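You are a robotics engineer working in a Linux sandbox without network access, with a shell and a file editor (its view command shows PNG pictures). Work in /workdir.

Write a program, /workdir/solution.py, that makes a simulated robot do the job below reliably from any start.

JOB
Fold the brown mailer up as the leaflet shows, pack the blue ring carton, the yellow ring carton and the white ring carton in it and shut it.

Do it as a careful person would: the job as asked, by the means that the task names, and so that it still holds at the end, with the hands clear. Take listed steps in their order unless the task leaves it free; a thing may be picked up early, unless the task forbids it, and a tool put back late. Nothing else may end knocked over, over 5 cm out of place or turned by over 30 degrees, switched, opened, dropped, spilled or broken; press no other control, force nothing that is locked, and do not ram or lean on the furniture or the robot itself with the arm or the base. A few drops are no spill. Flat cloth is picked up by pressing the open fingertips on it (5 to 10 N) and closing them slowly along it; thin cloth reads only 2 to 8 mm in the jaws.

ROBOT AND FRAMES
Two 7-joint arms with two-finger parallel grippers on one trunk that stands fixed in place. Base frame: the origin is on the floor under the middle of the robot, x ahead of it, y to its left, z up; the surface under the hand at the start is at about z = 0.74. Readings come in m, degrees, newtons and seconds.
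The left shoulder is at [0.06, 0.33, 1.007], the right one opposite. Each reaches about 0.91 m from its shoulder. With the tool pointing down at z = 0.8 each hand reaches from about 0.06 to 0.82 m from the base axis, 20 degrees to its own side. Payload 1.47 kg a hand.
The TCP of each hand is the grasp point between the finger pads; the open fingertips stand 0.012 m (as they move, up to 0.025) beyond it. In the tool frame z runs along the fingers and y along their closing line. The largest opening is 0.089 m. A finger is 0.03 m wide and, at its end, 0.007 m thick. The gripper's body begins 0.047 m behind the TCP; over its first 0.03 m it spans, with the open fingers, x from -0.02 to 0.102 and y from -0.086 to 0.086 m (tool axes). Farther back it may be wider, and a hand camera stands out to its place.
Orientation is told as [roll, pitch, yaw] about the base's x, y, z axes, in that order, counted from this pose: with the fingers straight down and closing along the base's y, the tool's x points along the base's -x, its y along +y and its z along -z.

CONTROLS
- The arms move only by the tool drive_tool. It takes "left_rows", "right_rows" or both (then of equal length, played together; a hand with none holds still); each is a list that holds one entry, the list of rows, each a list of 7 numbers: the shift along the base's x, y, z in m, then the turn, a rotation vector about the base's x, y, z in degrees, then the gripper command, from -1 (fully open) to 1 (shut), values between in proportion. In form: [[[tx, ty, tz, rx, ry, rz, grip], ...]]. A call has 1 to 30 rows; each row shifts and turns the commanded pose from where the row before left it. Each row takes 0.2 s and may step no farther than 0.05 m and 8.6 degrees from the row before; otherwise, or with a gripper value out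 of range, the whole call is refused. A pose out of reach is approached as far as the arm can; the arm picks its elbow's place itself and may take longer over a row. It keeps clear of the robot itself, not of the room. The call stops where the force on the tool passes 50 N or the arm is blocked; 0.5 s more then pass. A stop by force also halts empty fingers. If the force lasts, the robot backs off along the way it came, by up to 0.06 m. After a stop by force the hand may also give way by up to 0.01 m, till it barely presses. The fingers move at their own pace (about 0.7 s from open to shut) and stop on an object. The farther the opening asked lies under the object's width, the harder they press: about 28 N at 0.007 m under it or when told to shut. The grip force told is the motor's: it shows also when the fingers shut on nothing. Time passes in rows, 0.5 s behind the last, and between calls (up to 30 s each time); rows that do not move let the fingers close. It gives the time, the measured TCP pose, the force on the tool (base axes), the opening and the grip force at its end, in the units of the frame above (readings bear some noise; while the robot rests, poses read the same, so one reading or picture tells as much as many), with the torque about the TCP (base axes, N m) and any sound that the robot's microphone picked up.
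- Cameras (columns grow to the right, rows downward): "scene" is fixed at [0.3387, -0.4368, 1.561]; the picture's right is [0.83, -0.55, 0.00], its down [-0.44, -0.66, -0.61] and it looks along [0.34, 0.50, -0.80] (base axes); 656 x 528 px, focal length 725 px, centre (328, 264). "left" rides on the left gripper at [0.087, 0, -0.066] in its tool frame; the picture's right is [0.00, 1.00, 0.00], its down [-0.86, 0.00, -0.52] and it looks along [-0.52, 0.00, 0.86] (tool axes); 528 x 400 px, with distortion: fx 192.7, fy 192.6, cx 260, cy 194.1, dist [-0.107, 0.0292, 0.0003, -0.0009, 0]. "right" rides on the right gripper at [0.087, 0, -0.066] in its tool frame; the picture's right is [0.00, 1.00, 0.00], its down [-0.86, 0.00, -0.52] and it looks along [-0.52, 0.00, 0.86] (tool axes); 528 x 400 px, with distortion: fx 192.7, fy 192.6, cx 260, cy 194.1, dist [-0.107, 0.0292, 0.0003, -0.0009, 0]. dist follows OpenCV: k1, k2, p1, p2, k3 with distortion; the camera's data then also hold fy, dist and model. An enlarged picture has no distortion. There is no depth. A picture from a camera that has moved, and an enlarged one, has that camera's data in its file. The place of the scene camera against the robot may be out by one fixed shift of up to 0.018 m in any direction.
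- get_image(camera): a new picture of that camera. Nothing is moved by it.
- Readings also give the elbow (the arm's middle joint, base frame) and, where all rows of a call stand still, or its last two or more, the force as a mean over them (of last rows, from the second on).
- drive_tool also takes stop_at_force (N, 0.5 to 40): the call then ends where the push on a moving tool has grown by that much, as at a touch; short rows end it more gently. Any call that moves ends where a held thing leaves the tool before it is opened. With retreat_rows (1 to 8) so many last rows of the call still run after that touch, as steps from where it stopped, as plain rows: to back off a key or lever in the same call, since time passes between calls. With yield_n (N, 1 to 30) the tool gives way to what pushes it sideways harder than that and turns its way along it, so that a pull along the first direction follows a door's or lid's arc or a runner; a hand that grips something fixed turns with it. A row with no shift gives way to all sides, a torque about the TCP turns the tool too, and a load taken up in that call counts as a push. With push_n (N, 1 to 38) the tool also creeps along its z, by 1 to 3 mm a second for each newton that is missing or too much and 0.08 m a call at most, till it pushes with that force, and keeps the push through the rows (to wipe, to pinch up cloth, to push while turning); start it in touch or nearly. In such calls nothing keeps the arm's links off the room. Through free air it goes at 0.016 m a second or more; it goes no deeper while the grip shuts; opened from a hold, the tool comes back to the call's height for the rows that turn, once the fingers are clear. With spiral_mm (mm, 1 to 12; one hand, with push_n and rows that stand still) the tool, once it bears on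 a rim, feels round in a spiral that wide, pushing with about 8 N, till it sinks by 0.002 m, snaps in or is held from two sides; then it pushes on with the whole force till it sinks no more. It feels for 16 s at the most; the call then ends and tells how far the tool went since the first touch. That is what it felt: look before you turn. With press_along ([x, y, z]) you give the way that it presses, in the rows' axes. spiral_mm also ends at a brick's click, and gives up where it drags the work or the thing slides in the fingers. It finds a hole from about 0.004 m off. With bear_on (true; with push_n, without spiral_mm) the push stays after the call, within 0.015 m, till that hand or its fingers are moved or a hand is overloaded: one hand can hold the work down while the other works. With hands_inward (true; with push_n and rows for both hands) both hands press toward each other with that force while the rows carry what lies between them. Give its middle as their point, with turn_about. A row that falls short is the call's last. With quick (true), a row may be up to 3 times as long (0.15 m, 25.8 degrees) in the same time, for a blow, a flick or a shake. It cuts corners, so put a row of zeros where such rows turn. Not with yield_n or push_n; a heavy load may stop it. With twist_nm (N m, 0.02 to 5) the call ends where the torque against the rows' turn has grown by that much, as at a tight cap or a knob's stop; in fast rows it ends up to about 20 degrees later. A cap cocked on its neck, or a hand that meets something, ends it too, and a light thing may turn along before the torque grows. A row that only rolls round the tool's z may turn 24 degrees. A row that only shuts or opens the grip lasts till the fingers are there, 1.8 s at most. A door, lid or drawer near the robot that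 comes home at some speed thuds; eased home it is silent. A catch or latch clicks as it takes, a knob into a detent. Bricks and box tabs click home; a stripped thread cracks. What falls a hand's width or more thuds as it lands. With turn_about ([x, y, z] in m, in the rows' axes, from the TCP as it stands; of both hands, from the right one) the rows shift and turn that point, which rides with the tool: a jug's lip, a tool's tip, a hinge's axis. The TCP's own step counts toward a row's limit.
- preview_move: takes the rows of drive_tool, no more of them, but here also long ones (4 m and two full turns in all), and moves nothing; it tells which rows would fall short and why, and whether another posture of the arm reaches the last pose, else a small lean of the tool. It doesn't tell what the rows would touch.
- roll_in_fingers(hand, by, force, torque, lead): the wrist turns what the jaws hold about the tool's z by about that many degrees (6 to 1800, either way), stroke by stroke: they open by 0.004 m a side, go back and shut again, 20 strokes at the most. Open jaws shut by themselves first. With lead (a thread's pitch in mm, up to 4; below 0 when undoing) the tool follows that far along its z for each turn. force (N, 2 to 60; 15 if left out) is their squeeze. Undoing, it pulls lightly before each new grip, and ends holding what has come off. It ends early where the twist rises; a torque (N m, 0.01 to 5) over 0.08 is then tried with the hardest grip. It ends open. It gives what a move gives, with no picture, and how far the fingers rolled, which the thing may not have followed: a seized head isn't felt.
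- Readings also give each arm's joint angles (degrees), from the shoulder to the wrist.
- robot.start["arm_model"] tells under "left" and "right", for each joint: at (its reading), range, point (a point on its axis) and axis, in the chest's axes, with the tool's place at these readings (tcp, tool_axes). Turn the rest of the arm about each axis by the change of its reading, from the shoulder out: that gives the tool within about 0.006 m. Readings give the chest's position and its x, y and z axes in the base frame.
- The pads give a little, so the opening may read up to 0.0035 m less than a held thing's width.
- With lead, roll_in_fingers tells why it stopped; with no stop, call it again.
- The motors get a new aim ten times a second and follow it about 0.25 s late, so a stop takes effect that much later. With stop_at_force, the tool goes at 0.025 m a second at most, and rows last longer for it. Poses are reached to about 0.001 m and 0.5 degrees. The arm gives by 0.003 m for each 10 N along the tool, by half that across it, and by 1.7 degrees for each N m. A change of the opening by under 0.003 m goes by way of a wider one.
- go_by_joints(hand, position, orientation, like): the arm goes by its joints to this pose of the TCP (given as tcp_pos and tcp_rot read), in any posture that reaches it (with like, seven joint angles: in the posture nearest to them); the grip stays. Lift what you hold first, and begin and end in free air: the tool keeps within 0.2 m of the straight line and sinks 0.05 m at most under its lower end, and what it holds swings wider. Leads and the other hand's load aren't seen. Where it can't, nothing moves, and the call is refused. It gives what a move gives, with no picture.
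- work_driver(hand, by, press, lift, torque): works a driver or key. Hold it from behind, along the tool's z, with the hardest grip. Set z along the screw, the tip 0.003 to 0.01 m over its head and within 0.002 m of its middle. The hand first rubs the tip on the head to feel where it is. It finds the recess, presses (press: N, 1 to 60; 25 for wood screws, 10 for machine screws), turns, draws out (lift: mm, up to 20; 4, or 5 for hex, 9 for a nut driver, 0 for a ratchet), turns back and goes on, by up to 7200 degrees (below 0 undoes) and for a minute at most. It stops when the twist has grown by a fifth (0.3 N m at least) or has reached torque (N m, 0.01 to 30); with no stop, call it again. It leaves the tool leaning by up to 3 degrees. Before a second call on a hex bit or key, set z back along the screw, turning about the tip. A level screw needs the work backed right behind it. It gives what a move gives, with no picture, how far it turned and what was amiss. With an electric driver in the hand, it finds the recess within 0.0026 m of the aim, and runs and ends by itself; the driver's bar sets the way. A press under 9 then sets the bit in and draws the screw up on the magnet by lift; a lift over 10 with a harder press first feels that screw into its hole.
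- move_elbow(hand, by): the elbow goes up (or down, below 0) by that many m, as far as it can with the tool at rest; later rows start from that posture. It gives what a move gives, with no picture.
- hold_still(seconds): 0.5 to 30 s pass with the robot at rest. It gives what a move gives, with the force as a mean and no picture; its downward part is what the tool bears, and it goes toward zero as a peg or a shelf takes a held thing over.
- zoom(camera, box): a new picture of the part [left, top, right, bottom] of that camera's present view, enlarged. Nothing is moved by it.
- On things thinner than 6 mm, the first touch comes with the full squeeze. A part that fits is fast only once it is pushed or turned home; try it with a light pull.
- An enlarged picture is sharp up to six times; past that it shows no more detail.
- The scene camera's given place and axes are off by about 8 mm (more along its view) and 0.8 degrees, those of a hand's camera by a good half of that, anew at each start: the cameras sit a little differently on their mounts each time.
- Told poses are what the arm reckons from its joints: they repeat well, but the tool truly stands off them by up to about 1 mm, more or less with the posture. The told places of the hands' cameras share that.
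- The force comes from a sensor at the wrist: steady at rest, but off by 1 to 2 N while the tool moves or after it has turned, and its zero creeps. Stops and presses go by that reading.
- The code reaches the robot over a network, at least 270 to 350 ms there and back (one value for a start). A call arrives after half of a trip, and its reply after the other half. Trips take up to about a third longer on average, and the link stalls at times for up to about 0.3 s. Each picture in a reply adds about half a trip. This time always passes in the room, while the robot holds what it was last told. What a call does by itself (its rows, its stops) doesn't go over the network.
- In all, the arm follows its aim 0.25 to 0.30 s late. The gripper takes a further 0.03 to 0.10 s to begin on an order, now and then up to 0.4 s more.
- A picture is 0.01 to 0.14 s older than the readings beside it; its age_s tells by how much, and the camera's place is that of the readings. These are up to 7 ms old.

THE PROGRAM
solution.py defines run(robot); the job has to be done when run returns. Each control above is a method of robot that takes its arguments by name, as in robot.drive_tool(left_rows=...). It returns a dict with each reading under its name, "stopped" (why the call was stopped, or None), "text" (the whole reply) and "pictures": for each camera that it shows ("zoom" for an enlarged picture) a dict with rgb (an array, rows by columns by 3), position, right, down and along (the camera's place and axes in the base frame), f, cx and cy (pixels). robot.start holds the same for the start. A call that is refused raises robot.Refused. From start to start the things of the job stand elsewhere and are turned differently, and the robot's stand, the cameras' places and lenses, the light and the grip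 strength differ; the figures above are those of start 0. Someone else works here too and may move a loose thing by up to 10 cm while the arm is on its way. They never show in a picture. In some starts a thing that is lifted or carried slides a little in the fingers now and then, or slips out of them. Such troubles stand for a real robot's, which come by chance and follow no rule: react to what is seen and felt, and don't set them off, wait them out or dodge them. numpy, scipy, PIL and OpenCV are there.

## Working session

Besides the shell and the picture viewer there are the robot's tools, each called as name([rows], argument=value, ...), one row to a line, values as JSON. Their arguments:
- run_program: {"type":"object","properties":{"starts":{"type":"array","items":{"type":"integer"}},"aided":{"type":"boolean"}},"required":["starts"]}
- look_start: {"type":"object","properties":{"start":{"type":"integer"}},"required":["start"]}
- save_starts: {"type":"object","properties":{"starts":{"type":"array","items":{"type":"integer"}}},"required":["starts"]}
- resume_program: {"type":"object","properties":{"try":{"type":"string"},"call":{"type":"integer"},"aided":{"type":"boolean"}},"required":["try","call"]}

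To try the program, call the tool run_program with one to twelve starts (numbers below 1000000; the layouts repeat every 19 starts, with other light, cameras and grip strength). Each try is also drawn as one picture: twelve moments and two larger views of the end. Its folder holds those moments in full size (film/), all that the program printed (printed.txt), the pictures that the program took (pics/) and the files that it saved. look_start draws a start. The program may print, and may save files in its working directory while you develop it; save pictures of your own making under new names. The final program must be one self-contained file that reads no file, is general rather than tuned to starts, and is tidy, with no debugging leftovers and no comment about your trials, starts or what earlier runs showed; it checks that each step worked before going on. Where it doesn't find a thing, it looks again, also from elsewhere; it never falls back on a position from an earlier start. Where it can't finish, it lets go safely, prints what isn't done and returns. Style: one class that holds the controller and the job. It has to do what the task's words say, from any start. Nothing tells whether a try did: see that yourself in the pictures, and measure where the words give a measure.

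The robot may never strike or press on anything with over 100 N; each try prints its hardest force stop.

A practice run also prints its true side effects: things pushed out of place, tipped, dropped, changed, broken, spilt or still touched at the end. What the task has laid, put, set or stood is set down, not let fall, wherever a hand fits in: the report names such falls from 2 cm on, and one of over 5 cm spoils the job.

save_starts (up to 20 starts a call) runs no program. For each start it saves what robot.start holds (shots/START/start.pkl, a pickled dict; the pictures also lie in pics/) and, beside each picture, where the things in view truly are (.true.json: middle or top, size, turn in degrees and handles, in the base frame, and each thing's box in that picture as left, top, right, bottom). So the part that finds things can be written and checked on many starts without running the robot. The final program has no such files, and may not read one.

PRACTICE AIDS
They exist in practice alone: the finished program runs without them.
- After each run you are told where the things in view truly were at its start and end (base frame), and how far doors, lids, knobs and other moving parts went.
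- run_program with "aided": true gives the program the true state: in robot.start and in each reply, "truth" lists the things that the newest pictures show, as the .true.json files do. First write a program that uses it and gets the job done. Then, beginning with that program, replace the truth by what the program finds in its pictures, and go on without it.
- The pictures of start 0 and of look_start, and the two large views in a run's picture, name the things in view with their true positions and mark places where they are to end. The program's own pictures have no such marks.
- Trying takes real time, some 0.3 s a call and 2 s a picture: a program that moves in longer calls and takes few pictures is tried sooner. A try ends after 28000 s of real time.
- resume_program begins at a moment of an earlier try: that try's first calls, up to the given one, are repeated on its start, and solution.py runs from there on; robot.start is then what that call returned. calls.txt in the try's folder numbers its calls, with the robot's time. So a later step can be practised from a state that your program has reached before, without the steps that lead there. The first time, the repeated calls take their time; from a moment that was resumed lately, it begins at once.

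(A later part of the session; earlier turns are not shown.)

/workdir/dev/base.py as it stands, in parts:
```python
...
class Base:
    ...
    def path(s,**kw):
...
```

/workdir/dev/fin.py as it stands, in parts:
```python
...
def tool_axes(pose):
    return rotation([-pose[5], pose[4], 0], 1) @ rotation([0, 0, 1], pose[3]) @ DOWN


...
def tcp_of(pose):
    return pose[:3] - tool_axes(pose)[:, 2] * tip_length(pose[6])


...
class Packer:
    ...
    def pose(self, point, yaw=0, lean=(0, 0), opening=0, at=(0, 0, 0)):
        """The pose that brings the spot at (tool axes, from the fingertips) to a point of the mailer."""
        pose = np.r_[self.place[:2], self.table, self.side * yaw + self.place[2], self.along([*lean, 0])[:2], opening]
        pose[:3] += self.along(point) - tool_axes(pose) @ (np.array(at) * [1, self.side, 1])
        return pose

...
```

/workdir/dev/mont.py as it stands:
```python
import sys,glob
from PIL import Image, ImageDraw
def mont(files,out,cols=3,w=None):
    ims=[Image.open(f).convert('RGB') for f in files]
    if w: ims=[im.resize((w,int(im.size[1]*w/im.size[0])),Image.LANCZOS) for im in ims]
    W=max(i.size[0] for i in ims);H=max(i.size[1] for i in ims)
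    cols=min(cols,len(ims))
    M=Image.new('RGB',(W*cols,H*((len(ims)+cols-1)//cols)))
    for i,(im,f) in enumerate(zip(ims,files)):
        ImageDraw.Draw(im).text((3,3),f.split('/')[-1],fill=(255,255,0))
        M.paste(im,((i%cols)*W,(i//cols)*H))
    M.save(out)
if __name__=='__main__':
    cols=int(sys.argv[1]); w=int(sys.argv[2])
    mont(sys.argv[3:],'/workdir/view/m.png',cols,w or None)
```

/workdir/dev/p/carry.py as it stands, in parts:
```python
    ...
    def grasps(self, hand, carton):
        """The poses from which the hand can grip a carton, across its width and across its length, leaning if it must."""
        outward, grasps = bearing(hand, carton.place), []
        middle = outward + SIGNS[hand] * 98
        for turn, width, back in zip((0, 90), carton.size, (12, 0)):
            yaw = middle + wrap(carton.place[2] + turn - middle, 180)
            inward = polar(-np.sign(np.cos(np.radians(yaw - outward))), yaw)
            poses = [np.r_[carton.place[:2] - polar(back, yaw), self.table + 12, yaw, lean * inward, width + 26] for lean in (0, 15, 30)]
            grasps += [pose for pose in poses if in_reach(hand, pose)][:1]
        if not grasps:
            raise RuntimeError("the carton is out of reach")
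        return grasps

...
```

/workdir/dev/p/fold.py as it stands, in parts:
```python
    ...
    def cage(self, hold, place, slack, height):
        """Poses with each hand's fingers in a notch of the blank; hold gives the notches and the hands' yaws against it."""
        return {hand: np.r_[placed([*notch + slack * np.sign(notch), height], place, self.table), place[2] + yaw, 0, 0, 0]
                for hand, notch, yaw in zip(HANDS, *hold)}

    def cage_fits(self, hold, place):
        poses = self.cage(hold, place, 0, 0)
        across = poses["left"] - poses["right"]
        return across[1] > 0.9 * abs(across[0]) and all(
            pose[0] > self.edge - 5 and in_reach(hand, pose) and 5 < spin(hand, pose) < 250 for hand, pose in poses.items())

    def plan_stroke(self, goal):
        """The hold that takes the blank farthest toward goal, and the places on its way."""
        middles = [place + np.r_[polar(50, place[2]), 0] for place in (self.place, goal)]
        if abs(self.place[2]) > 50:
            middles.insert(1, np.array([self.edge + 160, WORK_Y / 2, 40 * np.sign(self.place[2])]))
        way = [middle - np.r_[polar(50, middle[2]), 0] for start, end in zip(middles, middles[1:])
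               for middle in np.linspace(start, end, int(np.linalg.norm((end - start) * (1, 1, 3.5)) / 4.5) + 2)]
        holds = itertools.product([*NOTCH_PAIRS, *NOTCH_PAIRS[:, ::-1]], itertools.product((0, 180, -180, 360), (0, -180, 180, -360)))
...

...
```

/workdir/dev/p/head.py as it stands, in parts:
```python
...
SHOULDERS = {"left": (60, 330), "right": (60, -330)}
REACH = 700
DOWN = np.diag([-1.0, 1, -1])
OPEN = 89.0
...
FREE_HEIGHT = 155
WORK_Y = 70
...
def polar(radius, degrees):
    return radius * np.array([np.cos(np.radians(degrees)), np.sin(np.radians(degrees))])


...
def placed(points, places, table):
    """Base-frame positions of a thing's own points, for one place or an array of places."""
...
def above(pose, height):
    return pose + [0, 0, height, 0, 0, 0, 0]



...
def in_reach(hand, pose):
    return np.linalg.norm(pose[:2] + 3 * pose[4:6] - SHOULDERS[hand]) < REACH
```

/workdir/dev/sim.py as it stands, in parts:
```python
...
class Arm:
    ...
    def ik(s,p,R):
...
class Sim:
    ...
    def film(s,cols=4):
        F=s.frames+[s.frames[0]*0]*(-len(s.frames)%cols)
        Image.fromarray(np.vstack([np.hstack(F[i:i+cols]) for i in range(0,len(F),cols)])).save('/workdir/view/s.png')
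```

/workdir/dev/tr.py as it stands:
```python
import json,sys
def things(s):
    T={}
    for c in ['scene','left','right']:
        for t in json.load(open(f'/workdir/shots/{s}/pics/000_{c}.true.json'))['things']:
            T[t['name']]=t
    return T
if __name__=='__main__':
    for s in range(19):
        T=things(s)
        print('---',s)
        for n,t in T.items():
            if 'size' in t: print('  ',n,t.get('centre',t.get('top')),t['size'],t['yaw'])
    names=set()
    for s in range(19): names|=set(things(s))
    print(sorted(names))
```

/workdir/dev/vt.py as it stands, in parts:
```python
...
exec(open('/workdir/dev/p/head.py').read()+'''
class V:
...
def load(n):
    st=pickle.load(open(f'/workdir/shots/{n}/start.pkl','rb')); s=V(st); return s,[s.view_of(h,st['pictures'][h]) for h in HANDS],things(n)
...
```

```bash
        strokes = [(hold, list(itertools.takewhile(lambda place: self.cage_fits(hold, place), way))) for hold in holds]
        return max(strokes, key=lambda stroke: len(stroke[1]))

    def slide_blank(self):
        """Bring the blank square before the robot, with its front wall hanging over the table's edge."""
        goal = np.array([self.edge + 73, WORK_Y, 0])
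        self.inspect()
        for _ in range(8):
            if (abs(self.place - goal) < (4, 12, 2.5)).all():
                return
            hold, way = self.plan_stroke(goal)
            if not way:
                break
            self.travel(self.cage(hold, way[0], 7, 70), height=70)
            self.locate()
            if (abs(wrap(self.place - way[0])) > (8, 8, 3)).any():
                continue
            way[0] = way[0] + wrap(self.place - way[0])
            self.travel(self.cage(hold, way[0], 7, 8), height=35)
            self.settle()
            self.move(self.cage(hold, way[0], 7, 0), step=4)
            stages = [(way[0], 7), (way[0], 7), (way[0], 4), *((place, 0.7) for place in way), (way[-1], 5)]
            self.move({hand: [self.cage(hold, *stage, 0)[hand] for stage in stages] for hand in HANDS}, step=7, push_n=3)
            self.move(self.cage(hold, way[-1], 7, 70))
            self.settle()
            self.place = way[-1]
            self.locate()
        raise RuntimeError("the blank did not get to its place")

    # ---- Back and front walls ----

    def behind_lid(self, angle):
        y, z = polar(125, angle) + polar(np.interp(angle, (15, 90), (26, 15)), angle - 90) + (57.4, 1.5)
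        return self.pose((100, y, z), np.interp(angle, (60, 120), (-90, -180)), (np.interp(angle, (60, 120), (62, 50)), 0))

    def on_back_wall(self, angle, x=75, radius=45):
        y, z = polar(radius, angle) + polar(5.5, angle - 90) + (57.4, 1.5)
        return self.pose((x, y, z), -180, (40, 0), at=(-12, 5, -4))

    def under_front_wall(self, angle):
        y, z = polar(51, angle) + polar(1.5, angle - 90) + (57.4, 1.5)
        lean, depth = np.interp(angle, (40, 100), (-20, -10)), np.interp(angle, (0, 100), (28, 18))
        return self.pose((65, -y, z), -270, (10, lean), at=(0, -13.5, -depth))

    def on_front_wall(self, angle):
        y, z = polar(45, angle) + polar(1.5, angle - 90) + (57.4, 1.5)
        return self.pose((75, -y, z), -270, (10, -10), at=(14, -6.5, 0))

    def overbend(self, on_wall, angles):
        """Push a wall far past upright, so that it springs back to nearly upright."""
        for angle in angles:
            self.move({"right": on_wall(angle)}, step=3)
            if np.linalg.norm(self.force("right")) > 28:
                break

    def raise_back_wall(self):
        """Tip the blank over the table's edge, get under the lid, hold the base down and swing the lid up."""
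        self.side = 1
        self.travel({"left": self.pose((-25, -104, 12), 0, (-10, 0), at=(-14, 0, 0)),
                     "right": self.pose((150, 180, 19), -90, (62, 0))}, height=60)
        self.shift("left", (0, 0, -24), step=3, rest=2)
        self.move({"right": self.pose((100, 180, 19), -90, (62, 0))}, step=15)
        self.shift("left", (0, 0, 24), step=4)
        self.travel({"left": self.pose((-15, -35, 23), 0, (0, -30), OPEN, at=(14, 0, 0))}, height=45)
        self.press("left", 20)
        self.move({"right": [self.behind_lid(angle) for angle in range(20, 121, 5)]}, step=11)
        self.move({"right": [self.on_back_wall(120, x, radius) for x, radius in ((85, 95), (75, 62), (75, 45))]}, step=10)
        self.overbend(self.on_back_wall, (150, 155, 160, 165, 170))
        away = [self.pose(point, -180, (45, 0)) for point in ((80, 70, 45), (100, 140, 45), (190, 140, 60))]
        self.move({"right": [self.on_back_wall(angle) for angle in (150, 135, 120)] + away}, step=12)
        self.let_go("left")
        self.firm = [name for name in PANELS if name[0] in ("outer", "top", "inner")]
        self.confirm({("back", 0): (70, 50), ("lid", 0): (0, -30)})

    def raise_front_wall(self):
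        """Hold the base down and lift the wall from below the table's edge."""
        self.travel({"left": self.pose((-50, 2, 9), 0, (0, -6), OPEN, at=(14, 0, 0))}, height=70)
        self.press("left", 6)
        self.travel({"right": self.pose((120, -135, 40), -270, (0, -20))}, height=60)
        self.move({"right": [self.pose((60, y, z), -270, (10, -20)) for y, z in ((-140, 0), (-135, -31))]})
        self.move({"right": [self.under_front_wall(angle) for angle in range(0, 101, 10)]}, step=5)
        self.overbend(self.on_front_wall, (120, 140, 146))
        self.move({"right": [self.on_front_wall(angle) for angle in (135, 120, 100, 80, 60)]}, step=12)
        self.shift("right", self.along((0, -15, 40)))
        self.let_go("left")
        self.confirm({("front", 0): (70, 50)})

    # ---- Ears ----

    def hold_front_wall(self):
        self.travel({self.holder: self.pose((-55, -66, 24), 270, (-10, 0), 50)}, height=75)
        self.move({self.holder: self.pose((-55, -57.4, 24), 270, (-10, 0), CARD)}, step=3)
        self.pinch(self.holder, "front wall")
        self.shift(self.holder, (0, 0, -2.5), rest=1)

    def on_ear(self, end, angle, radius=36):
        """Behind the back (end 1) or front (end -1) ear, which is bent by this angle."""
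        x, y = polar(radius, angle) + polar(1.5, angle - 90)
        lean = (np.interp(angle, (30, 120), (28, 5)), np.interp(angle, (50, 140), (0, -27))) if end > 0 else (5, 0)
        return self.pose((92.6 + x, end * (59 - y + 6.5 * np.cos(np.radians(angle))), 27), -270, lean, at=(-15, 0, -2))

    def fold_ears(self, side):
        self.side = side
        self.hold_front_wall()
        for end, bend in ((1, 174), (-1, 153)):
            start = self.on_ear(end, 0, 33) + np.r_[self.along((0, end * 38, 0)), 0, 0, 0, 0]
            self.travel({self.worker: start + np.r_[self.along((20, 0, 50)), 0, 0, 0, 0]}, height=65)
            self.move({self.worker: start}, step=20)
            self.move({self.worker: [self.on_ear(end, angle) for angle in np.linspace(0, bend, 12)]}, step=10)
            way = [self.on_ear(end, angle) for angle in (140, 110, 80, 50)]
            self.move({self.worker: way + [above(self.on_ear(end, 30, 75), 50)]}, step=20)
        self.let_go(self.holder)
        self.confirm({("back ear", side): (80, 55), ("front ear", side): (80, 55)})

    # ---- Side walls ----

    def hold_side_wall(self, y, z, lean):
        self.travel({self.holder: self.pose((-97, y, z), 0, (0, lean), 36)}, height=80)
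        self.move({self.holder: self.pose((-92.4, y, z), 0, (0, lean))}, step=2)
        self.pinch(self.holder, "side wall")
        self.shift(self.holder, (0, 0, -2))

    def on_side_wall(self, x, z, lean=0, opening=60):
        """The back edge of the inner fingertip at (x, z)."""
        return self.pose((x, -3, z), 0, (lean, 0), opening, at=(0, opening / 2 + 6.5, 0))

    def under_side_wall(self, angle):
        x, z = polar(110, angle) + (104.3, -np.interp(angle, (20, 90), (26, 20)))
        return self.on_side_wall(x, z, np.interp(angle, (20, 45), (0, 10)))

    def over_side_wall(self, angle):
        x, z = polar(np.interp(angle, (0, 90), (40, 49)), 90 + angle) + polar(np.interp(angle, (0, 90), (1.5, 5)), angle)
        return self.on_side_wall(95.8 + x, 56.5 + z, 10)

    def astride_side_wall(self, angle):
        x, z = polar(np.interp(angle, (100, 150), (40, 46)), 90 + angle) + polar(1.5, angle)
        x, z = x + 89, z + np.interp(angle, (160, 180), (56.5, 59))
        lean = np.interp(angle, (110, 160), (10, 0))
        opening = (np.interp(angle, (100, 130), (108, 97.3)) - x) / np.cos(np.radians(lean))
        return self.pose((x, -3, z), 0, (lean, 0), opening, at=(0, opening / 2, 0))

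    def lift_side_wall(self):
        """Tip the mailer with the holding hand, get a finger under the flat side wall and push it upright."""
        level = self.aim[self.holder]
        tilted = [above(self.turned(level, (-95.8, 0, 0), (0, -1, 0), tilt), tilt / 3) for tilt in range(8)]
        self.travel({self.worker: self.on_side_wall(228, 5)}, height=70)
        self.move({self.holder: tilted[1::2]}, rest=1)
        self.move({self.worker: self.on_side_wall(212, 8)}, step=5)
        self.move({self.worker: [self.under_side_wall(angle) for angle in range(20, 91, 5)], self.holder: tilted[6::-1]}, step=12)

    def square_walls(self):
        """Pull the front and back walls upright by their ears, then hold them so by the ears of the other side."""
        worker, holder = self.worker, self.holder
        self.travel({worker: self.pose((98, 7, 30), opening=30)}, height=120)
        self.move({worker: self.pose((92.6, 7, 30), opening=CARD)}, step=2)
        self.pinch(worker, "ears")
        self.press(worker, 24, 26, self.along((0, -4, 0)))
        self.grip(holder, 30)
        self.travel({holder: self.pose((5, -7, 9), 270, (-12, 0), 16, at=(-14, 0, 0))}, height=70)
        self.press(holder, 6, 26)
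        eased = above(self.measured(worker), 3.3)
        self.move({worker: eased}, step=4, rest=1)
        for _ in range(3):
            missing = eased[2] - self.measured(worker)[2]
            if missing > 0.4:
                self.shift(worker, (0, 0, missing), rest=1)
        self.let_go(holder)
        self.travel({holder: self.pose((-97, 2, 18), opening=30)}, height=80)
        self.move({holder: self.pose((-92.6, 2, 18), opening=10)}, step=2)
        self.press(holder, 15)
        self.pinch(holder, "ears")

    def roll_side_wall(self):
        """Roll the upright wall's inner half over the ears, squeeze it down and press its tabs home with the palm."""
        hand = self.worker
        self.move({hand: [self.over_side_wall(angle) for angle in range(10, 91, 10)]}, step=10)
        self.move({hand: [self.astride_side_wall(angle) for angle in (100, 110, 120, 130, 140, 150, 158, 166, 173, 180)]}, step=3)
        self.grip(hand, 0, rest=2)
        for _ in range(TRIES):
            if self.opening(hand) > 11:
                self.move({hand: [self.pose((92.4, -3, 16), 0, (lean, 0)) for lean in (4, 8, 4, 0, -3, 0)]}, rest=2)
        if not 7 < self.opening(hand) < 11:
            raise RuntimeError("the inner wall did not go down")
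        leaning, seating = self.pose((92.4, 10, 34), 0, (0, -35), 12), self.pose((92.4, 28, 23), 0, (0, -35), 9.5)
        self.grip(hand, 12)
        self.move({hand: [leaning, seating]}, step=6)
        self.press(hand, 8, 24)
        self.move({hand: seating}, step=6)
        self.move({hand: [np.r_[leaning[:6], 30], self.pose((92.4, -3, 24), opening=30)]}, step=10)
        self.let_go(*HANDS)
        self.folds.update({("front", 0): 87, ("back", 0): 87, ("lid", 0): -15})
        self.firm += [("base", 0)]
        self.confirm({(name, self.side): (90, 70) for name in ("outer", "top", "inner")})

    def make_first_side_wall(self):
        self.side = -1
        self.hold_front_wall()
        self.lift_side_wall()
        away = [self.on_side_wall(215, 60), self.on_side_wall(215, 120)]
        self.move({self.worker: [self.under_side_wall(angle) for angle in (75, 60, 45)] + away})
        self.square_walls()
        self.grip(self.worker, 10)
        self.travel({self.worker: self.on_side_wall(222, 20, 10)}, height=110)
        self.move({self.worker: [self.under_side_wall(angle) for angle in range(30, 91, 5)]}, step=12)
        self.roll_side_wall()

    def make_second_side_wall(self):
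        self.side = 1
        self.hold_side_wall(-3, 26, 0)
        self.lift_side_wall()
        self.roll_side_wall()
E
cat > p/lid.py <<'E'

    # ---- Lid ----

    def on_lid(self, pose):
        """A pose made for an upright lid, leaned back with the open lid."""
        return self.turned(pose, (0, 60, 56.8), (-1, 0, 0), 17)

    def astride_flap(self, bend, opening=0, back=0):
        x, z = polar(back, 65) + (40, 192)
        return self.on_lid(self.turned(self.pose((x, 60, z), -90, (25, 0), opening), (0, 60, 168.3), (1, 0, 0), bend))

    def bend_flap(self):
        self.side = 1
        self.hold_side_wall(-28, 35, -12)
        self.travel({"right": self.astride_flap(0, 60, 50)}, height=235)
        self.move({"right": self.astride_flap(0, 60)}, step=20)
        self.pinch("right", "flap")
        self.move({"right": [self.astride_flap(bend) for bend in np.linspace(7, 105, 15)]}, step=10)
        self.move({"right": [self.astride_flap(bend) for bend in np.linspace(98, 56, 7)]}, step=10)
        self.grip("right", 30)
        self.move({"right": [self.astride_flap(56, 30, 50), self.pose((150, -10, 200), -90, (20, 0), 30)]})
        self.let_go("left")
        self.confirm({("lid", 0): (-15, -30), ("flap", 0): (55, 30)})

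    def astride_wing(self, bend, opening=0, back=0):
        x, z = polar(back, 45) + (115, 123)
        return self.on_lid(self.turned(self.pose((x, 60, z), -90, (45, 0), opening), (84.4, 60, 0), (0, 0, -1), bend))

    def on_wing(self, x, forward, opening=42):
        """The inner corner of the front finger's pad at this offset from the wing's crease."""
        return self.on_lid(self.pose((84.4 + x, 60 - forward, 118), -90, (50, 0), opening, at=(15, -opening / 2, 0)))

    def fold_wing(self, side):
        """Twist the wing forward, then squeeze it flat against the lid, from where it springs back to square."""
        self.side = side
        hand = self.worker
        self.hold_side_wall(-28, 35, -12)
        self.travel({hand: self.astride_wing(0, 46, 55)}, height=150)
        self.move({hand: self.astride_wing(0, 46)}, step=20)
        self.pinch(hand, "wing")
        self.move({hand: [self.astride_wing(bend) for bend in np.linspace(7, 84, 12)]}, step=10)
        self.move({hand: [self.astride_wing(bend) for bend in np.linspace(77, 42, 6)]}, step=10)
        self.grip(hand, 26)
        self.move({hand: [self.astride_wing(42, 26, 50), self.on_wing(56, 24), self.on_wing(42, 8)]}, step=20)
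        self.move({hand: [self.on_wing(28, 20), self.on_wing(16, 25), self.on_wing(0, 24)]}, step=8)
        self.move({hand: [self.on_wing(-12, 24, 32), self.on_wing(-22, 21, 26), self.on_wing(-28, 15, 18)]}, step=6)
        self.move({hand: self.on_wing(-28, 6, 7)}, step=4, rest=1)
        self.move({hand: [self.on_wing(-26, 20, 34), self.on_wing(0, 30), self.on_wing(45, 30)]}, step=15)
        self.let_go(self.holder)
        self.confirm({("lid", 0): (-15, -30), ("wing", side): (90, 70)})

    def over_box(self, y, z, lean, opening):
        """The middle of the front fingertip at (y, z), with the jaws closing from front to back."""
        pose = self.pose((22, y, z), -90, (12, 0), opening, at=(-12, -opening / 2 - 3.2, -1.5))
        return self.turned(pose, (0, y, z), (1, 0, 0), lean)

    def on_flap(self, gape, bend, opening=30):
        """The front fingertip on the outside of the flap, with the lid open by gape and the flap bent by bend."""
        slope = gape - bend
        y, z = polar(111.5, gape) + polar(np.interp(slope, (-85, 50), (26, 33)), slope) + polar(5, slope + 90)
        return self.over_box(np.interp(bend, (75, 95), (56.5, 61)) - y, 56.8 + z, np.interp(slope, (-10, 40), (15, 0)), opening)

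    def behind_box(self, *point):
        return self.pose(point, 180, (-14, 10), 80, at=(-16, 0, -4))

    def shut_lid(self):
        """Lead the lid down by its flap and tuck that behind the front wall, while the other hand backs the box."""
        self.side = 1
        self.travel({"left": self.behind_box(-215, 85, 50)}, height=90)
        self.travel({"right": self.on_flap(120, 55)}, height=225)
        self.move({"right": [self.on_flap(gape, np.interp(gape, (80, 105), (72, 55))) for gape in (*range(110, 49, -10), 42)]}, step=10)
        self.move({"left": [self.behind_box(-10, 85, 40), self.behind_box(-10, 61, 40)]}, step=25)
        for stage in ((39, 85, 40), (37, 96, 50), (34, 106, 60), (26, 106, 70), (18, 104, 70)):
            self.move({"right": self.on_flap(*stage)}, step=4)
        for stage in ((-54, 63, 3, 66), (-72, 62, 3, 86), (-72, 48, 8, 86), (-64, 44, 9, 66)):
            self.move({"right": self.over_box(*stage)}, step=4)
        self.let_go(*HANDS)
        self.folds.update({("flap", 0): 90})
        self.confirm({("lid", 0): (90, 75)})
        self.travel({"right": self.pose((0, -36, 80))}, height=80)
        self.shift("right", (0, 0, -22), step=2, stop_at_force=10, rest=2)
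        self.shift("right", (0, 0, 30), step=5)
        self.confirm({("lid", 0): (90, 85)})
E
cat > p/tail.py <<'E'


def run(robot):
    Packer(robot).work()
E
cat > p/dbg.py <<'E'

import sys,pickle,traceback,time
SH={'front wall':'F','back wall':'B','lid':'lid','tuck flap':'tuck'}; KEY={'front wall':('front',0),'back wall':('back',0),'lid':('lid',0),'tuck flap':('flap',0)}
for sd,sg in (('left',-1),('right',1)):
    for a,b_,c in (('front ear','fe','front ear'),('back ear','be','back ear'),('outer wall','o','outer'),('wall top','t','top'),('inner wall','i','inner'),('lid wing','w','wing')):
        SH[sd+' '+a]=sd[0].upper()+b_; KEY[sd+' '+a]=(c,sg)
fm=lambda v,d=0:'('+' '.join(f'{x:.{d}f}' for x in v)+')'
class Dbg(Packer):
    CHEAT=False
    def __init__(s,real):
        s.log=open('log.txt','w'); s.fake=type(real).__name__=='Sim'; s.shown={}; s.T={}; s.n=0; s.nl=0; s.heard=''; rec=open('rec.txt','w')
        def note(r):
            t=r.get('truth') or []
            s.T.update({x['name']:x for x in (t['things'] if isinstance(t,dict) else t)})
            if r.get('heard'): s.heard+=f" [{r['heard']}]"
            if r.get('stopped'): s.heard+=f" <{r['stopped'][8:90]}>"
            if 'left_tcp_pos' in r: print(repr([[list(map(float,r[h+x])) for x in ('_tcp_pos','_tcp_rot','_joint angles')] for h in HANDS]),file=rec,flush=True)
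            return r
        class W:
            Refused=real.Refused; start=real.start
            def __getattr__(w,n):
                def f(**k):
                    r=getattr(real,n)(**k); s.n+=1; return note(r)
                return f
        note(real.start)
        if 'left_tcp_pos' not in real.start: W.start=W().hold_still(seconds=0.5)
        Packer.__init__(s,W()); s.real=real
    def true_place(s,name='brown mailer'):
        m=s.T.get(name); return m and np.array([m['centre'][0]*1000,m['centre'][1]*1000,wrap(m['yaw']+90)])
    def true_folds(s): return {v:s.T['brown mailer '+k]['now'] for k,v in KEY.items() if 'brown mailer '+k in s.T}
    def out(s,*a): print(*a,file=s.log,flush=True)
    def say(s,tag,hs=HANDS):
        pl=np.zeros(3) if s.place is None else s.place; M=rotation([0,0,1],pl[2]-90); o=np.r_[pl[:2],s.table]
        t=f"{s.n} {tag} t{s.reading['time_s']:.0f} "
        for h in HANDS:
            if h in hs or np.linalg.norm(s.force(h))>8: t+=h[0].upper()+fm((s.measured(h)[:3]-o)@M)+'f'+fm(s.force(h)@M)+(f"w{s.opening(h):.1f} " if 1<s.opening(h)<88 else ' ')
        m=s.T.get('brown mailer')
        if m:
            u='M'+fm((np.array(m['centre'])*1000-o)@M)+f"{wrap(s.true_place()[2]-pl[2]):.0f}/{m['tilt']:.0f} "
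            if u!=s.shown.get('M'): t+=u; s.shown['M']=u
        for k,v in SH.items():
            if 'brown mailer '+k in s.T:
                a=s.T['brown mailer '+k]['now']
                if abs(a-s.shown.get(v,0))>0.9: t+=f'{v}={a:.0f} '; s.shown[v]=a
        for c in CARTON_SEATS:
            m=s.T.get(c+' ring carton')
            if m:
                u=np.r_[np.array(m['centre'])*1000,m['yaw']+90,m['tilt']]
                if abs(u-s.shown.get(c,0)).max()>2.5: t+=c[0]+fm(u)+' '; s.shown[c]=u
        if s.fake and s.real.notes: t+=' !'+' '.join(f'{k}={v:.0f}' for k,v in s.real.notes.items()); s.real.notes={}
        s.out(t.replace('-0 ','0 ').replace('-0)','0)')+s.heard); s.heard=''
    def where(s):
        f=sys._getframe(2); n=[]
        while f and f.f_code.co_name not in ('attempt','main'):
            if f.f_code.co_name!='move': n.append((f.f_code.co_name,f.f_lineno-f.f_code.co_firstlineno))
            f=f.f_back
        small=('shift','grip','pinch','press','travel','overbend','let_go','inspect','set_down','lookouts')
        i=next((i for i,x in enumerate(n) if x[0] not in small),len(n)-1)
        return (f'{n[i][0]}+{n[i][1]}'+(':'+n[i-1][0] if i else '')) if n else 'main'
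    def move(s,ways,*a,**k):
        try: return Packer.move(s,ways,*a,**k)
        finally: s.say(s.where(),ways)
    def state(s):
        r=lambda v:None if v is None else np.round(v,3).tolist()
        return dict(aim={h:r(v) for h,v in s.aim.items()},camera_error={h:r(v) for h,v in s.camera_error.items()},table=s.table,edge=r(s.edge),place=r(s.place),folds=s.folds,firm=s.firm,cartons={c:(r(v.place),v.size) for c,v in s.cartons.items()},side=s.side)
    def restore(s,d):
        s.__dict__.update(d); s.place=np.array(s.place); s.aim={h:np.array(v) for h,v in s.aim.items()}; s.camera_error={h:np.array(v) for h,v in s.camera_error.items()}
        s.cartons={c:SimpleNamespace(place=np.array(p),size=z) for c,(p,z) in s.cartons.items()}
    def attempt(s,words,*a):
        print(repr((words,s.n,s.state())),file=open('states.txt','a')); s.out('==',words,s.n); return Packer.attempt(s,words,*a)
    def let_go_safely(s):
        s.out('TROUBLE',str(sys.exc_info()[1])[:200])
        if not s.fake: s.robot.get_image(camera='scene')
        Packer.let_go_safely(s)
    def look(s,hands=HANDS):
        if s.fake: return []
        P={h:s.robot.get_image(camera=h)['pictures'][h] for h in hands}
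        pickle.dump(dict(pics={h:{**p,'rgb':cv2.imencode('.png',p['rgb'])[1]} for h,p in P.items()},state=s.state(),reading={k:v for k,v in s.reading.items() if k.endswith(('_pos','_rot','width'))},T=s.T,where=s.where()),open(f'look{s.n:03d}.pkl','wb'))
        return [s.view_of(h,p) for h,p in P.items()]
    def fit_mailer(s,views,place,calibrate=()):
        if s.fake: return s.true_place()+s.noise(),1
        p,q=Packer.fit_mailer(s,views,place,calibrate); t=s.true_place()
        s.out('  fit',fm(p,1),f'q{q:.2f}','' if t is None else 'err'+fm(wrap(p-t),1),*(fm(s.camera_error[h],1) for h in calibrate))
        if s.CHEAT and not calibrate and (q<0.7 or (abs(wrap(p-t))>(3,3,2)).any()): s.out('  CHEAT place'); return t,1
        return p,q
    def noise(s): return 0
    def seen_fold(s,views,name):
        t=s.true_folds().get(name)
        if s.fake: return t
        a=Packer.seen_fold(s,views,name); s.out('  fold',name,a,'true',t)
        return t if s.CHEAT and t is not None else a
    def seen_carton(s,views,c):
        t=s.true_place(c+' ring carton'); tr=SimpleNamespace(place=t,size=CARTON_LIES[0])
        if s.fake: return tr
        f=Packer.seen_carton(s,views,c); e=None if t is None or not f else np.r_[(f.place-t)[:2],wrap((f.place-t)[2],180)]
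        s.out('  carton',c,f and f'{fm(f.place)} {f.size} {f.score:.2f}','' if e is None else 'err'+fm(e,1))
        if s.CHEAT and t is not None and (not f or abs(e).max()>8 or f.size!=tr.size): s.out('  CHEAT carton'); return tr
        return f
    def table_edge(s,v):
        e=s.real.edge*1000 if s.fake else Packer.table_edge(s,v); s.out('  edge',e); return e
    def search_mailer(s,*a): return s.true_place() if s.fake else Packer.search_mailer(s,*a)
    def main(s): s.work()
def run(robot):
    s=Dev(robot)
    try: s.main()
    except Exception as e: s.out('EXC',[(f.name,f.lineno) for f in traceback.extract_tb(e.__traceback__)[1:]],repr(e)[:300])
    s.say('END'); s.out('FOLDS',{SH[k]:round(s.T['brown mailer '+k]['now']) for k in SH if 'brown mailer '+k in s.T})
    return s
E
cat > mk.sh <<'E'
#!/bin/bash
# dev build: stdin = class Dev(Dbg)
cd /workdir/dev/p; (cat head.py job.py move.py see.py carry.py fold.py lid.py dbg.py; cat) > /workdir/solution.py
E
cat > fin.sh <<'E'
#!/bin/bash
cd /workdir/dev/p; cat head.py job.py move.py see.py carry.py fold.py lid.py tail.py > ${1:-/workdir/solution.py}
E
chmod +x *.sh; sed -i 's/s.edge=edge=edge or EDGE\[start\]/s.edge=edge=edge or EDGE[start%19]-.008/; s/stop_at_force=None,quick=False):/stop_at_force=None,quick=False,push_n=None):/' sim.py
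./fin.sh /workdir/dev/fin.py; wc fin.py; cat > /tmp/pl.py <<'E'
import sys,time; sys.path.insert(0,'/workdir/dev')
from fin import *
from tr import things
EDGE=[390,240,390,440,390,390,440,440,490,390,440,390,440,440,440,440,390,390,440]
s=Packer.__new__(Packer); s.table=740
def plan(e,p):
    s.edge=e; s.place=np.array(p,float); goal=np.array([e+73,WORK_Y,0]); o=''
    for i in range(6):
        if (abs(s.place-goal)<(4,12,2.5)).all(): return o
        hold,way=s.plan_stroke(goal)
        if len(way)<2: return o+' STUCK'
        s.place=way[-1]; o+=f' {np.int32(hold[0]).tolist()}{hold[1]}->{np.int32(s.place-(e,0,0))}'
    return o+' LONG'
for n in range(19):
    m=things(n)['brown mailer']; t=time.time(); p=(m['centre'][0]*1000,m['centre'][1]*1000,wrap(m['yaw']+90)); print(n,p[2],plan(EDGE[n]-8,p),f'{time.time()-t:.1f}')
for e in (232,382,482):
  for d in (130,170,230):
    print(e,d,[a for a in range(-180,180,20) for y in (-120,120) if plan(e,np.r_[(e+d,y)-polar(50,a),a]).endswith(('K','G'))])
E
python /tmp/pl.py
```

```text
 1044  6540 54952 fin.py
0 25.0  [[-152, 74], [152, -74]](0, -180)->[73 70  0] 0.0
1 -12.0  [[-152, -74], [152, 74]](0, 0)->[73 70  0] 0.0
2 -37.0  [[-152, -74], [152, 74]](180, 0)->[73 70  0] 0.0
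3 -20.0  [[-152, -74], [152, 74]](180, 0)->[73 70  0] 0.0
4 106.0  [[86, 234], [-152, -74]](0, -180)->[ 179 -129   80] [[-86, 234], [152, -74]](0, -180)->[77 61  4] [[-152, 74], [152, -74]](0, 0)->[73 70  0] 0.0
5 0.0  [[-152, -74], [152, 74]](0, 0)->[73 70  0] 0.0
6 145.0  [[86, 234], [-152, -74]](0, -180)->[141   6  94] STUCK 0.0
7 -31.0  [[-152, -74], [152, 74]](180, 0)->[73 70  0] 0.0
8 142.0  [[86, 234], [-152, -74]](0, -180)->[153 -32  85] STUCK 0.0
9 -139.0  [[152, -74], [-86, 234]](180, 0)->[164   6 -80] [[-152, -74], [86, 234]](180, 0)->[77 69 -4] [[-152, -74], [152, 74]](0, 0)->[73 70  0] 0.0
10 3.0  [[-152, -74], [152, 74]](0, 0)->[73 70  0] 0.0
11 50.0  [[-152, 74], [152, -74]](0, -180)->[73 70  0] 0.0
12 35.0  [[-152, 74], [152, -74]](0, -180)->[73 70  0] 0.0
13 -24.0  [[-152, -74], [152, 74]](180, 0)->[73 70  0] 0.0
14 -64.0  [[-152, -74], [152, 74]](180, 0)->[73 70  0] 0.0
15 -13.0  [[-152, -74], [152, 74]](0, 0)->[73 70  0] 0.0
16 -1.0  [[-152, -74], [152, 74]](0, 0)->[73 70  0] 0.0
17 2.0  [[-152, -74], [152, 74]](0, 0)->[73 70  0] 0.0
18 -30.0  [[-152, -74], [152, 74]](180, 0)->[73 70  0] 0.0
232 130 []
232 170 []
232 230 []
382 130 [-100, 100]
382 170 []
382 230 [-180, -100, -80, 80, 100]
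482 130 [-180, -180, -160, -160, -140, -140, -120, -120, -100, -100, -80, 80, 100, 100, 120, 120, 140, 140, 160, 160]
482 170 [-180, -180, -160, -160, -140, -140, -120, -120, -100, -100, -80, -80, -60, 60, 80, 80, 100, 100, 120, 120, 140, 140, 160, 160]
482 230 [-180, -180, -160, -160, -140, -140, -120, -120, -100, -100, -80, -80, -60, -60, -40, 40, 60, 60, 80, 80, 100, 100, 120, 120, 140, 140, 160, 160]
```

```bash
cd /workdir/dev; python - <<'E'
import sys; sys.path.insert(0,'.')
from sim import *
import fin
st=pickle.load(open('/workdir/shots/16/start.pkl','rb'))
for z in (0,100,160):
  for lean in ((0,0),(-10,0),(-15,0),(-30,0),(0,15),(0,30),(-20,20)):
    a=Arm(st['arm_model']['left']); a.q=np.radians([0,30,0,100,0,50,-90])
    for r in range(600,900,4):
        p=np.r_[60+r,330,740+z,90,lean,0 if z==0 else 80]
        if min(a.ik(fin.tcp_of(p)/1000,fin.tool_axes(p)) for _ in range(3))>.001: break
    print(z,lean,r-4,end=' | ')
  print()
E
```

```text
0 (0, 0) 724 | 0 (-10, 0) 772 | 0 (-15, 0) 792 | 0 (-30, 0) 844 | 0 (0, 15) 720 | 0 (0, 30) 712 | 0 (-20, 20) 804 | 
100 (0, 0) 716 | 100 (-10, 0) 764 | 100 (-15, 0) 788 | 100 (-30, 0) 844 | 100 (0, 15) 716 | 100 (0, 30) 708 | 100 (-20, 20) 804 | 
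160 (0, 0) 704 | 160 (-10, 0) 756 | 160 (-15, 0) 776 | 160 (-30, 0) 840 | 160 (0, 15) 704 | 160 (0, 30) 700 | 160 (-20, 20) 796 | 
```

```bash
cd /workdir/dev; python - <<'E'
h=open('p/head.py').read(); h=h.replace("3 * pose[4:6]","4.3 * pose[4:6]"); open('p/head.py','w').write(h)
s=open('p/fold.py').read()
s=s.replace('''        return {hand: np.r_[placed([*notch + slack * np.sign(notch), height], place, self.table), place[2] + yaw, 0, 0, 0]
''','''        return {hand: np.r_[placed([*notch + slack * np.sign(notch), height + 1.2], place, self.table),
                            place[2] + yaw, polar(11 * np.sign(notch[0]), place[2] + 90), 0]
''')
s=s.replace('''        return across[1] > 0.9 * abs(across[0]) and all(
            pose[0] > self.edge - 5 and''','''        nearest = self.edge + 4 - 9 * abs(np.cos(np.radians(place[2])))
        return across[1] > 0.55 * abs(across[0]) and all(
            pose[0] > nearest and''').replace("self.edge + 160, WORK_Y / 2, 40 *","self.edge + 175, WORK_Y / 2, 50 *").replace("abs(self.place[2]) > 50:","abs(self.place[2]) > 65:")
open('p/fold.py','w').write(s)
E
./fin.sh /workdir/dev/fin.py; python /tmp/pl.py | grep -v -E '^[0-9]+ -?[0-3]?[0-9]\.0'
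```

```text
4 106.0  [[-86, 234], [152, -74]](0, -180)->[73 70  0] 0.0
6 145.0  [[152, 74], [-152, -74]](0, -180)->[151   4  93] [[-86, 234], [152, -74]](0, -180)->[93 42 17] [[-152, 74], [152, -74]](0, 0)->[73 70  0] 0.0
8 142.0  [[86, 234], [-152, -74]](0, -180)->[162 -30  85] STUCK 0.0
9 -139.0  [[152, -74], [-86, 234]](180, 0)->[168  27 -76] [[-152, -74], [152, 74]](180, 0)->[73 70  0] 0.0
11 50.0  [[-152, 74], [152, -74]](0, -180)->[73 70  0] 0.0
14 -64.0  [[-152, -74], [152, 74]](180, 0)->[73 70  0] 0.0
232 130 []
232 170 []
232 230 []
382 130 []
382 170 []
382 230 [-180, -160, 160]
482 130 [-180, -160, -140, -120, -100, -80, 80, 100, 120, 140, 140, 160, 160]
482 170 [-180, -180, -160, -140, -120, -100, -80, 80, 100, 120, 140, 140, 160, 160]
482 230 [-180, -180, -160, -160, -140, -140, -120, -120, -100, -100, -80, -80, -60, -20, 20, 60, 80, 80, 100, 100, 120, 120, 140, 140, 160, 160]
```

```bash
cd /workdir/dev; python - <<'E'
h=open('p/head.py').read(); h=h.replace("SHOULDERS[hand]) < REACH","SHOULDERS[hand]) < 790 - 0.1 * pose[2]").replace("REACH = 700\n",""); open('p/head.py','w').write(h)
s=open('p/fold.py').read()
s=s.replace("np.array([self.edge + 175, WORK_Y / 2, 50 * np.sign(self.place[2])])","np.r_[self.edge + 175, np.sign(self.place[2]) * np.array([-60, 55])]")
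open('p/fold.py','w').write(s)
s=open('p/carry.py').read(); s=s.replace("if in_reach(hand, pose)]","if in_reach(hand, above(pose, FREE_HEIGHT))]"); open('p/carry.py','w').write(s)
E
./fin.sh /workdir/dev/fin.py; python /tmp/pl.py | grep -v -E '^[0-9]+ -?[0-3]?[0-9]\.0'
cat > off.py <<'E'
"""run solution.py in the stand-in: off.py start"""
import sys,os; sys.path.insert(0,'/workdir/dev')
from sim import *
src=open('/workdir/solution.py').read()
for n in sys.argv[1:]:
    os.makedirs('/tmp/o'+n,exist_ok=True); os.chdir('/tmp/o'+n); r=Sim(int(n))
    G={}; exec(compile(src,'/workdir/solution.py','exec'),G); s=G['run'](r)
    if r.frames: r.film(4)
E
echo 'class Dev(Dbg): pass' | ./mk.sh; export OMP_NUM_THREADS=1 OPENBLAS_NUM_THREADS=1; time (python off.py 1 & python off.py 8; wait); grep -E '==|!|TROUBLE|EXC|END|FOLDS' /tmp/o1/log.txt | cut -c1-170 | head -70
```

```text
4 106.0  [[-86, 234], [152, -74]](0, -180)->[73 70  0] 0.0
6 145.0  [[152, 74], [-152, -74]](0, -180)->[153 -52  93] [[-86, 234], [152, -74]](0, -180)->[73 70  0] 0.0
8 142.0  [[86, 234], [-152, -74]](0, -180)->[163 -90  85] [[-152, 74], [152, -74]](0, -180)->[73 70  0] 0.0
9 -139.0  [[152, -74], [-86, 234]](180, 0)->[168  52 -76] [[-152, -74], [152, 74]](180, 0)->[73 70  0] 0.0
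11 50.0  [[-152, 74], [152, -74]](0, -180)->[73 70  0] 0.0
14 -64.0  [[-152, -74], [152, 74]](180, 0)->[73 70  0] 0.0
232 130 []
232 170 []
232 230 []
382 130 []
382 170 []
382 230 []
482 130 [-180, -140, -120, -100, 100, 120, 140]
482 170 [-180, -180, -160, -100, -80, 80, 100, 160]
482 230 [-180, -180, -160, -160, -140, -120, -100, -100, -80, -80, -60, -20, 20, 60, 80, 80, 100, 100, 120, 140, 160, 160]
Could not raise the front wall: stopped in row 4 (right hand): the force on the tool passed its limit at 50 N
Could not raise the front wall: stopped in row 4 (right hand): the force on the tool passed its limit at 50 N
Could not raise the front wall: stopped in row 4 (right hand): the force on the tool passed its limit at 50 N
Could not raise the front wall: stopped in row 4 (right hand): the force on the tool passed its limit at 50 N
Not done: raise the front wall; fold the right ears in; fold the left ears in; raise and roll the left side wall; raise and roll the right side wall; pack the blue carton; pack the yellow carton; pack the white carton; fold the left wing; bend the tuck flap; fold the right wing; shut the lid
Could not raise and roll the left side wall: something is in the way of the hand
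Could not raise and roll the left side wall: something is in the way of the hand
Could not raise and roll the left side wall: something is in the way of the hand
Could not raise and roll the left side wall: something is in the way of the hand
Not done: raise and roll the left side wall; raise and roll the right side wall; pack the blue carton; pack the yellow carton; pack the white carton; fold the left wing; bend the tuck flap; fold the right wing; shut the lid
== find the mailer and the cartons 0
== clear the blue carton out of the way 6
== clear the yellow carton out of the way 16
== clear the white carton out of the way 28
== slide the blank to the table's edge 28
31 slide_blank+3:inspect t77 L(-217 -72 155)f(0 0 0)w44.7 R(201 17 155)f(0 0 0)  !WIDE right=461
32 slide_blank+10:travel t78 L(-160 -81 71)f(0 0 0) R(160 81 71)f(0 0 0) M(0 0 1)0/0  !WIDE right=461
== raise the back wall 37
38 raise_back_wall+3:travel t92 R(200 34 155)f(0 0 0) M(0 0 2)-0/0  !WIDE right=451
40 raise_back_wall+3:travel t97 L(-25 -118 60)f(0 0 0) R(150 180 60)f(0 0 0) M(0 0 1)-0/0  !WIDE right=452
51 raise_back_wall+11 t128 L(-15 -22 9)f(1 2 22) R(69 53 45)f(0 3 3) M(0 -2 2)-0/0 B=115 lid=1 Rw=1  !leftbox/tuck=1
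52 raise_back_wall+12:overbend t131 L(-15 -22 9)f(1 1 22) R(69 38 32)f(0 7 8) B=142 lid=-33 Rw=2  !leftbox/tuck=0 leftbox/lid=2 rightbox/Rw=1
53 raise_back_wall+12:overbend t132 L(-15 -22 9)f(1 1 22) R(69 37 32)f(0 10 14) B=143 lid=-35 Lbe=-2 Rbe=-2  !leftbox/lid=2 rightbox/Rw=2
54 raise_back_wall+12:overbend t133 L(-15 -22 9)f(1 1 22) R(69 36 31)f(0 12 20) B=145 lid=-37 Lbe=-4 Rbe=-4  !leftbox/lid=3 rightbox/Rw=2
55 raise_back_wall+12:overbend t134 L(-15 -22 9)f(1 1 22) R(69 36 30)f(0 13 26) B=146 lid=-38 Lbe=-6 Rbe=-6  !leftbox/lid=2 rightbox/Rw=1
56 raise_back_wall+14 t139 L(-15 -22 9)f(1 1 22) R(190 140 60)f(0 0 0) B=76 lid=-15 Lbe=-1 Rbe=-1 Rw=1  !leftbox/lid=1 rightbox/Rw=4 Rw/rightbody=0
== raise the front wall 60
67 raise_front_wall+4:travel t161 L(-51 16 4)f(1 1 22) R(120 -135 60)f(0 0 0) M(0 0 2)0/0 B=76  !WIDE right=490
68 raise_front_wall+4:travel t163 L(-51 16 4)f(1 1 22) R(120 -135 40)f(0 0 0) M(0 0 2)0/0  !WIDE right=466
TROUBLE stopped in row 4 (right hand): the force on the tool passed its limit at 50 N
72 let_go_safely+4:let_go t168 L(-51 15 76)f(0 0 0) R(65 -140 85)f(0 0 0)w30.0  !WIDE right=467
73 inspect+2:travel t170 L(-201 31 146)f(0 0 0) R(199 37 155)f(0 0 0)w30.0 M(0 0 1)0/0  !WIDE right=479
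78 raise_front_wall+4:travel t182 L(-51 16 4)f(1 1 22) R(120 -135 60)f(0 0 0)  !WIDE right=478
79 raise_front_wall+4:travel t184 L(-51 16 4)f(1 1 22) R(120 -135 40)f(0 0 0)  !WIDE right=465
TROUBLE stopped in row 4 (right hand): the force on the tool passed its limit at 50 N
83 let_go_safely+4:let_go t189 L(-51 15 76)f(0 0 0) R(65 -140 85)f(0 0 0)w30.0  !WIDE right=467
84 inspect+2:travel t192 L(-201 31 146)f(0 0 0) R(199 37 155)f(0 0 0)w30.0 M(0 0 1)0/0 B=75  !WIDE right=479
89 raise_front_wall+4:travel t203 L(-51 16 4)f(1 1 22) R(120 -135 60)f(0 0 0)  !WIDE right=478
90 raise_front_wall+4:travel t205 L(-51 16 4)f(1 1 22) R(120 -135 40)f(0 0 0)  !WIDE right=466
TROUBLE stopped in row 4 (right hand): the force on the tool passed its limit at 50 N
94 let_go_safely+4:let_go t210 L(-51 15 76)f(0 0 0) R(65 -140 85)f(0 0 0)w30.0 M(0 0 2)0/0  !WIDE right=467
95 inspect+2:travel t213 L(-201 31 146)f(0 0 0) R(199 37 155)f(0 0 0)w30.0 M(0 0 1)0/0  !WIDE right=479
100 raise_front_wall+4:travel t225 L(-51 16 4)f(1 1 22) R(120 -135 60)f(0 0 0)  !WIDE right=478
101 raise_front_wall+4:travel t226 L(-51 16 4)f(1 1 21) R(120 -135 40)f(0 0 0) B=74  !WIDE right=466
TROUBLE stopped in row 4 (right hand): the force on the tool passed its limit at 50 N
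105 let_go_safely+4:let_go t232 L(-51 15 76)f(0 0 0) R(65 -140 85)f(0 0 0)w30.0 M(0 0 2)0/0  !WIDE right=467
105 END t232 L(-51 15 76)f(0 0 0) R(65 -140 85)f(0 0 0)w30.0 
FOLDS {'F': 0, 'B': 74, 'lid': -16, 'tuck': 0, 'Lfe': 0, 'Lbe': 0, 'Lo': 0, 'Lt': 0, 'Li': 0, 'Lw': 0, 'Rfe': 0, 'Rbe': 0, 'Ro': 0, 'Rt': 0, 'Ri': 0, 'Rw': 0}
real	1m4.771s
user	1m26.798s
sys	0m0.124s
```

```bash
cd /workdir/dev; grep -E '==|!|TROUBLE|EXC|END|FOLDS' /tmp/o8/log.txt | cut -c1-170 | grep -v raise_back_wall+1 | head -32; python mont.py 3 528 ../shots/1017/pics/000_left.png ../shots/1/pics/000_scene.png ../shots/1008/pics/000_{scene,left,right}.png $(ls ../runs/025_start1/film/* | head -1)
```

```text
== find the mailer and the cartons 0
== clear the blue carton out of the way 6
== clear the yellow carton out of the way 18
== clear the white carton out of the way 28
== slide the blank to the table's edge 28
== raise the back wall 48
== raise the front wall 71
== fold the right ears in 90
== fold the left ears in 109
== raise and roll the left side wall 126
148 square_walls+8:travel t356 L(-93 0 3)f(0 0 25)w2.9 R(9 -9 15)f(0 -1 0)w15.9 lid=-18  !HANDGAP-body/box=0 F/rightpouter=5 lid/rightmouter=5 <in row 12 (right hand): th
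TROUBLE something is in the way of the hand
171 square_walls+8:travel t405 L(-93 0 6)f(1 1 25)w2.9 R(9 -9 15)f(0 -1 0)w15.9 lid=-18 Lo=25  !lid/rightmouter=5 F/rightpouter=5 <in row 12 (right hand): the force on th
TROUBLE something is in the way of the hand
173 let_go_safely+4:let_go t407 L(-94 0 3)f(-1 0 17)w30.7 R(9 -8 16)f(0 0 0)w30.0 M(-1 1 2)-0/0 F=74 B=70 lid=-17 Lfe=86 Lbe=84 Lo=0 Lt=8  !HANDGAP-body/box=-0
174 let_go_safely+4:let_go t408 L(-94 -1 74)f(0 0 0)w30.0 R(9 -8 85)f(0 0 0)w30.0 M(-3 2 2)0/0 Lo=34 Li=1  !HANDGAP-body/box=-0
182 lift_side_wall+4:travel t425 L(-265 -3 5)f(0 0 0)w59.9 M(0 0 2)0/0  !Li/leftmouter=1
183 lift_side_wall+5 t427 R(58 -57 29)f(0 0 0)w2.8 M(2 0 10)0/4 F=88 lid=-16 Lo=33 Ro=4  !Li/leftmouter=1
185 lift_side_wall+7 t433 L(-141 -3 84)f(-1 0 0)w59.9 R(56 -57 22)f(1 0 0)w2.9 M(0 0 2)-0/0 F=90 Lfe=88 Lo=77 Lt=19 Li=8 Rbe=82 Ro=0  !Li/leftmouter=0
194 square_walls+8:travel t454 L(-93 0 4)f(1 2 23)w2.8 R(9 -9 15)f(0 -1 0)w15.9 M(-1 1 2)-0/0 lid=-18 Lo=14 Rfe=83  !F/rightpouter=5 lid/rightmouter=5 <in row 12 (right h
TROUBLE something is in the way of the hand
195 let_go_safely+4:let_go t455 L(-93 0 4)f(1 2 20)w2.8 R(9 -9 16)f(0 0 0)w15.9  !lid/rightmouter=1
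196 let_go_safely+4:let_go t456 L(-94 0 3)f(0 0 17)w30.7 R(9 -8 16)f(0 0 0)w30.0 M(-1 0 2)-0/0 F=74 B=70 lid=-17 Lfe=86 Lbe=84 Lo=0 Lt=8  !HANDGAP-body/box=-0
205 lift_side_wall+4:travel t474 L(-265 -3 5)f(0 0 0)w59.9 M(0 0 2)0/0  !Li/leftmouter=1
208 lift_side_wall+7 t482 L(-141 -3 84)f(-1 0 1)w59.8 R(56 -57 22)f(1 0 0)w2.9 M(0 0 2)-0/0 F=90 Lfe=88 Lo=77 Lt=19 Li=8 Ro=0  !Li/leftmouter=0
217 square_walls+8:travel t503 L(-93 0 5)f(1 1 24)w2.9 R(9 -9 15)f(0 -1 0)w15.9 lid=-18 Lo=21  !F/rightpouter=5 lid/rightmouter=5 <in row 12 (right hand): the force on th
TROUBLE something is in the way of the hand
218 let_go_safely+4:let_go t504 L(-93 0 5)f(1 1 22)w2.9 R(9 -9 16)f(0 0 0)w15.9  !lid/rightmouter=1
220 END t507 L(-94 -1 75)f(0 0 0)w30.0 R(9 -9 85)f(0 0 0)w30.0 
FOLDS {'F': 74, 'B': 70, 'lid': -17, 'tuck': 0, 'Lfe': 86, 'Lbe': 84, 'Lo': 35, 'Lt': 8, 'Li': 1, 'Lw': 0, 'Rfe': 83, 'Rbe': 82, 'Ro': 0, 'Rt': 0, 'Ri': 0, 'Rw': 0}
```

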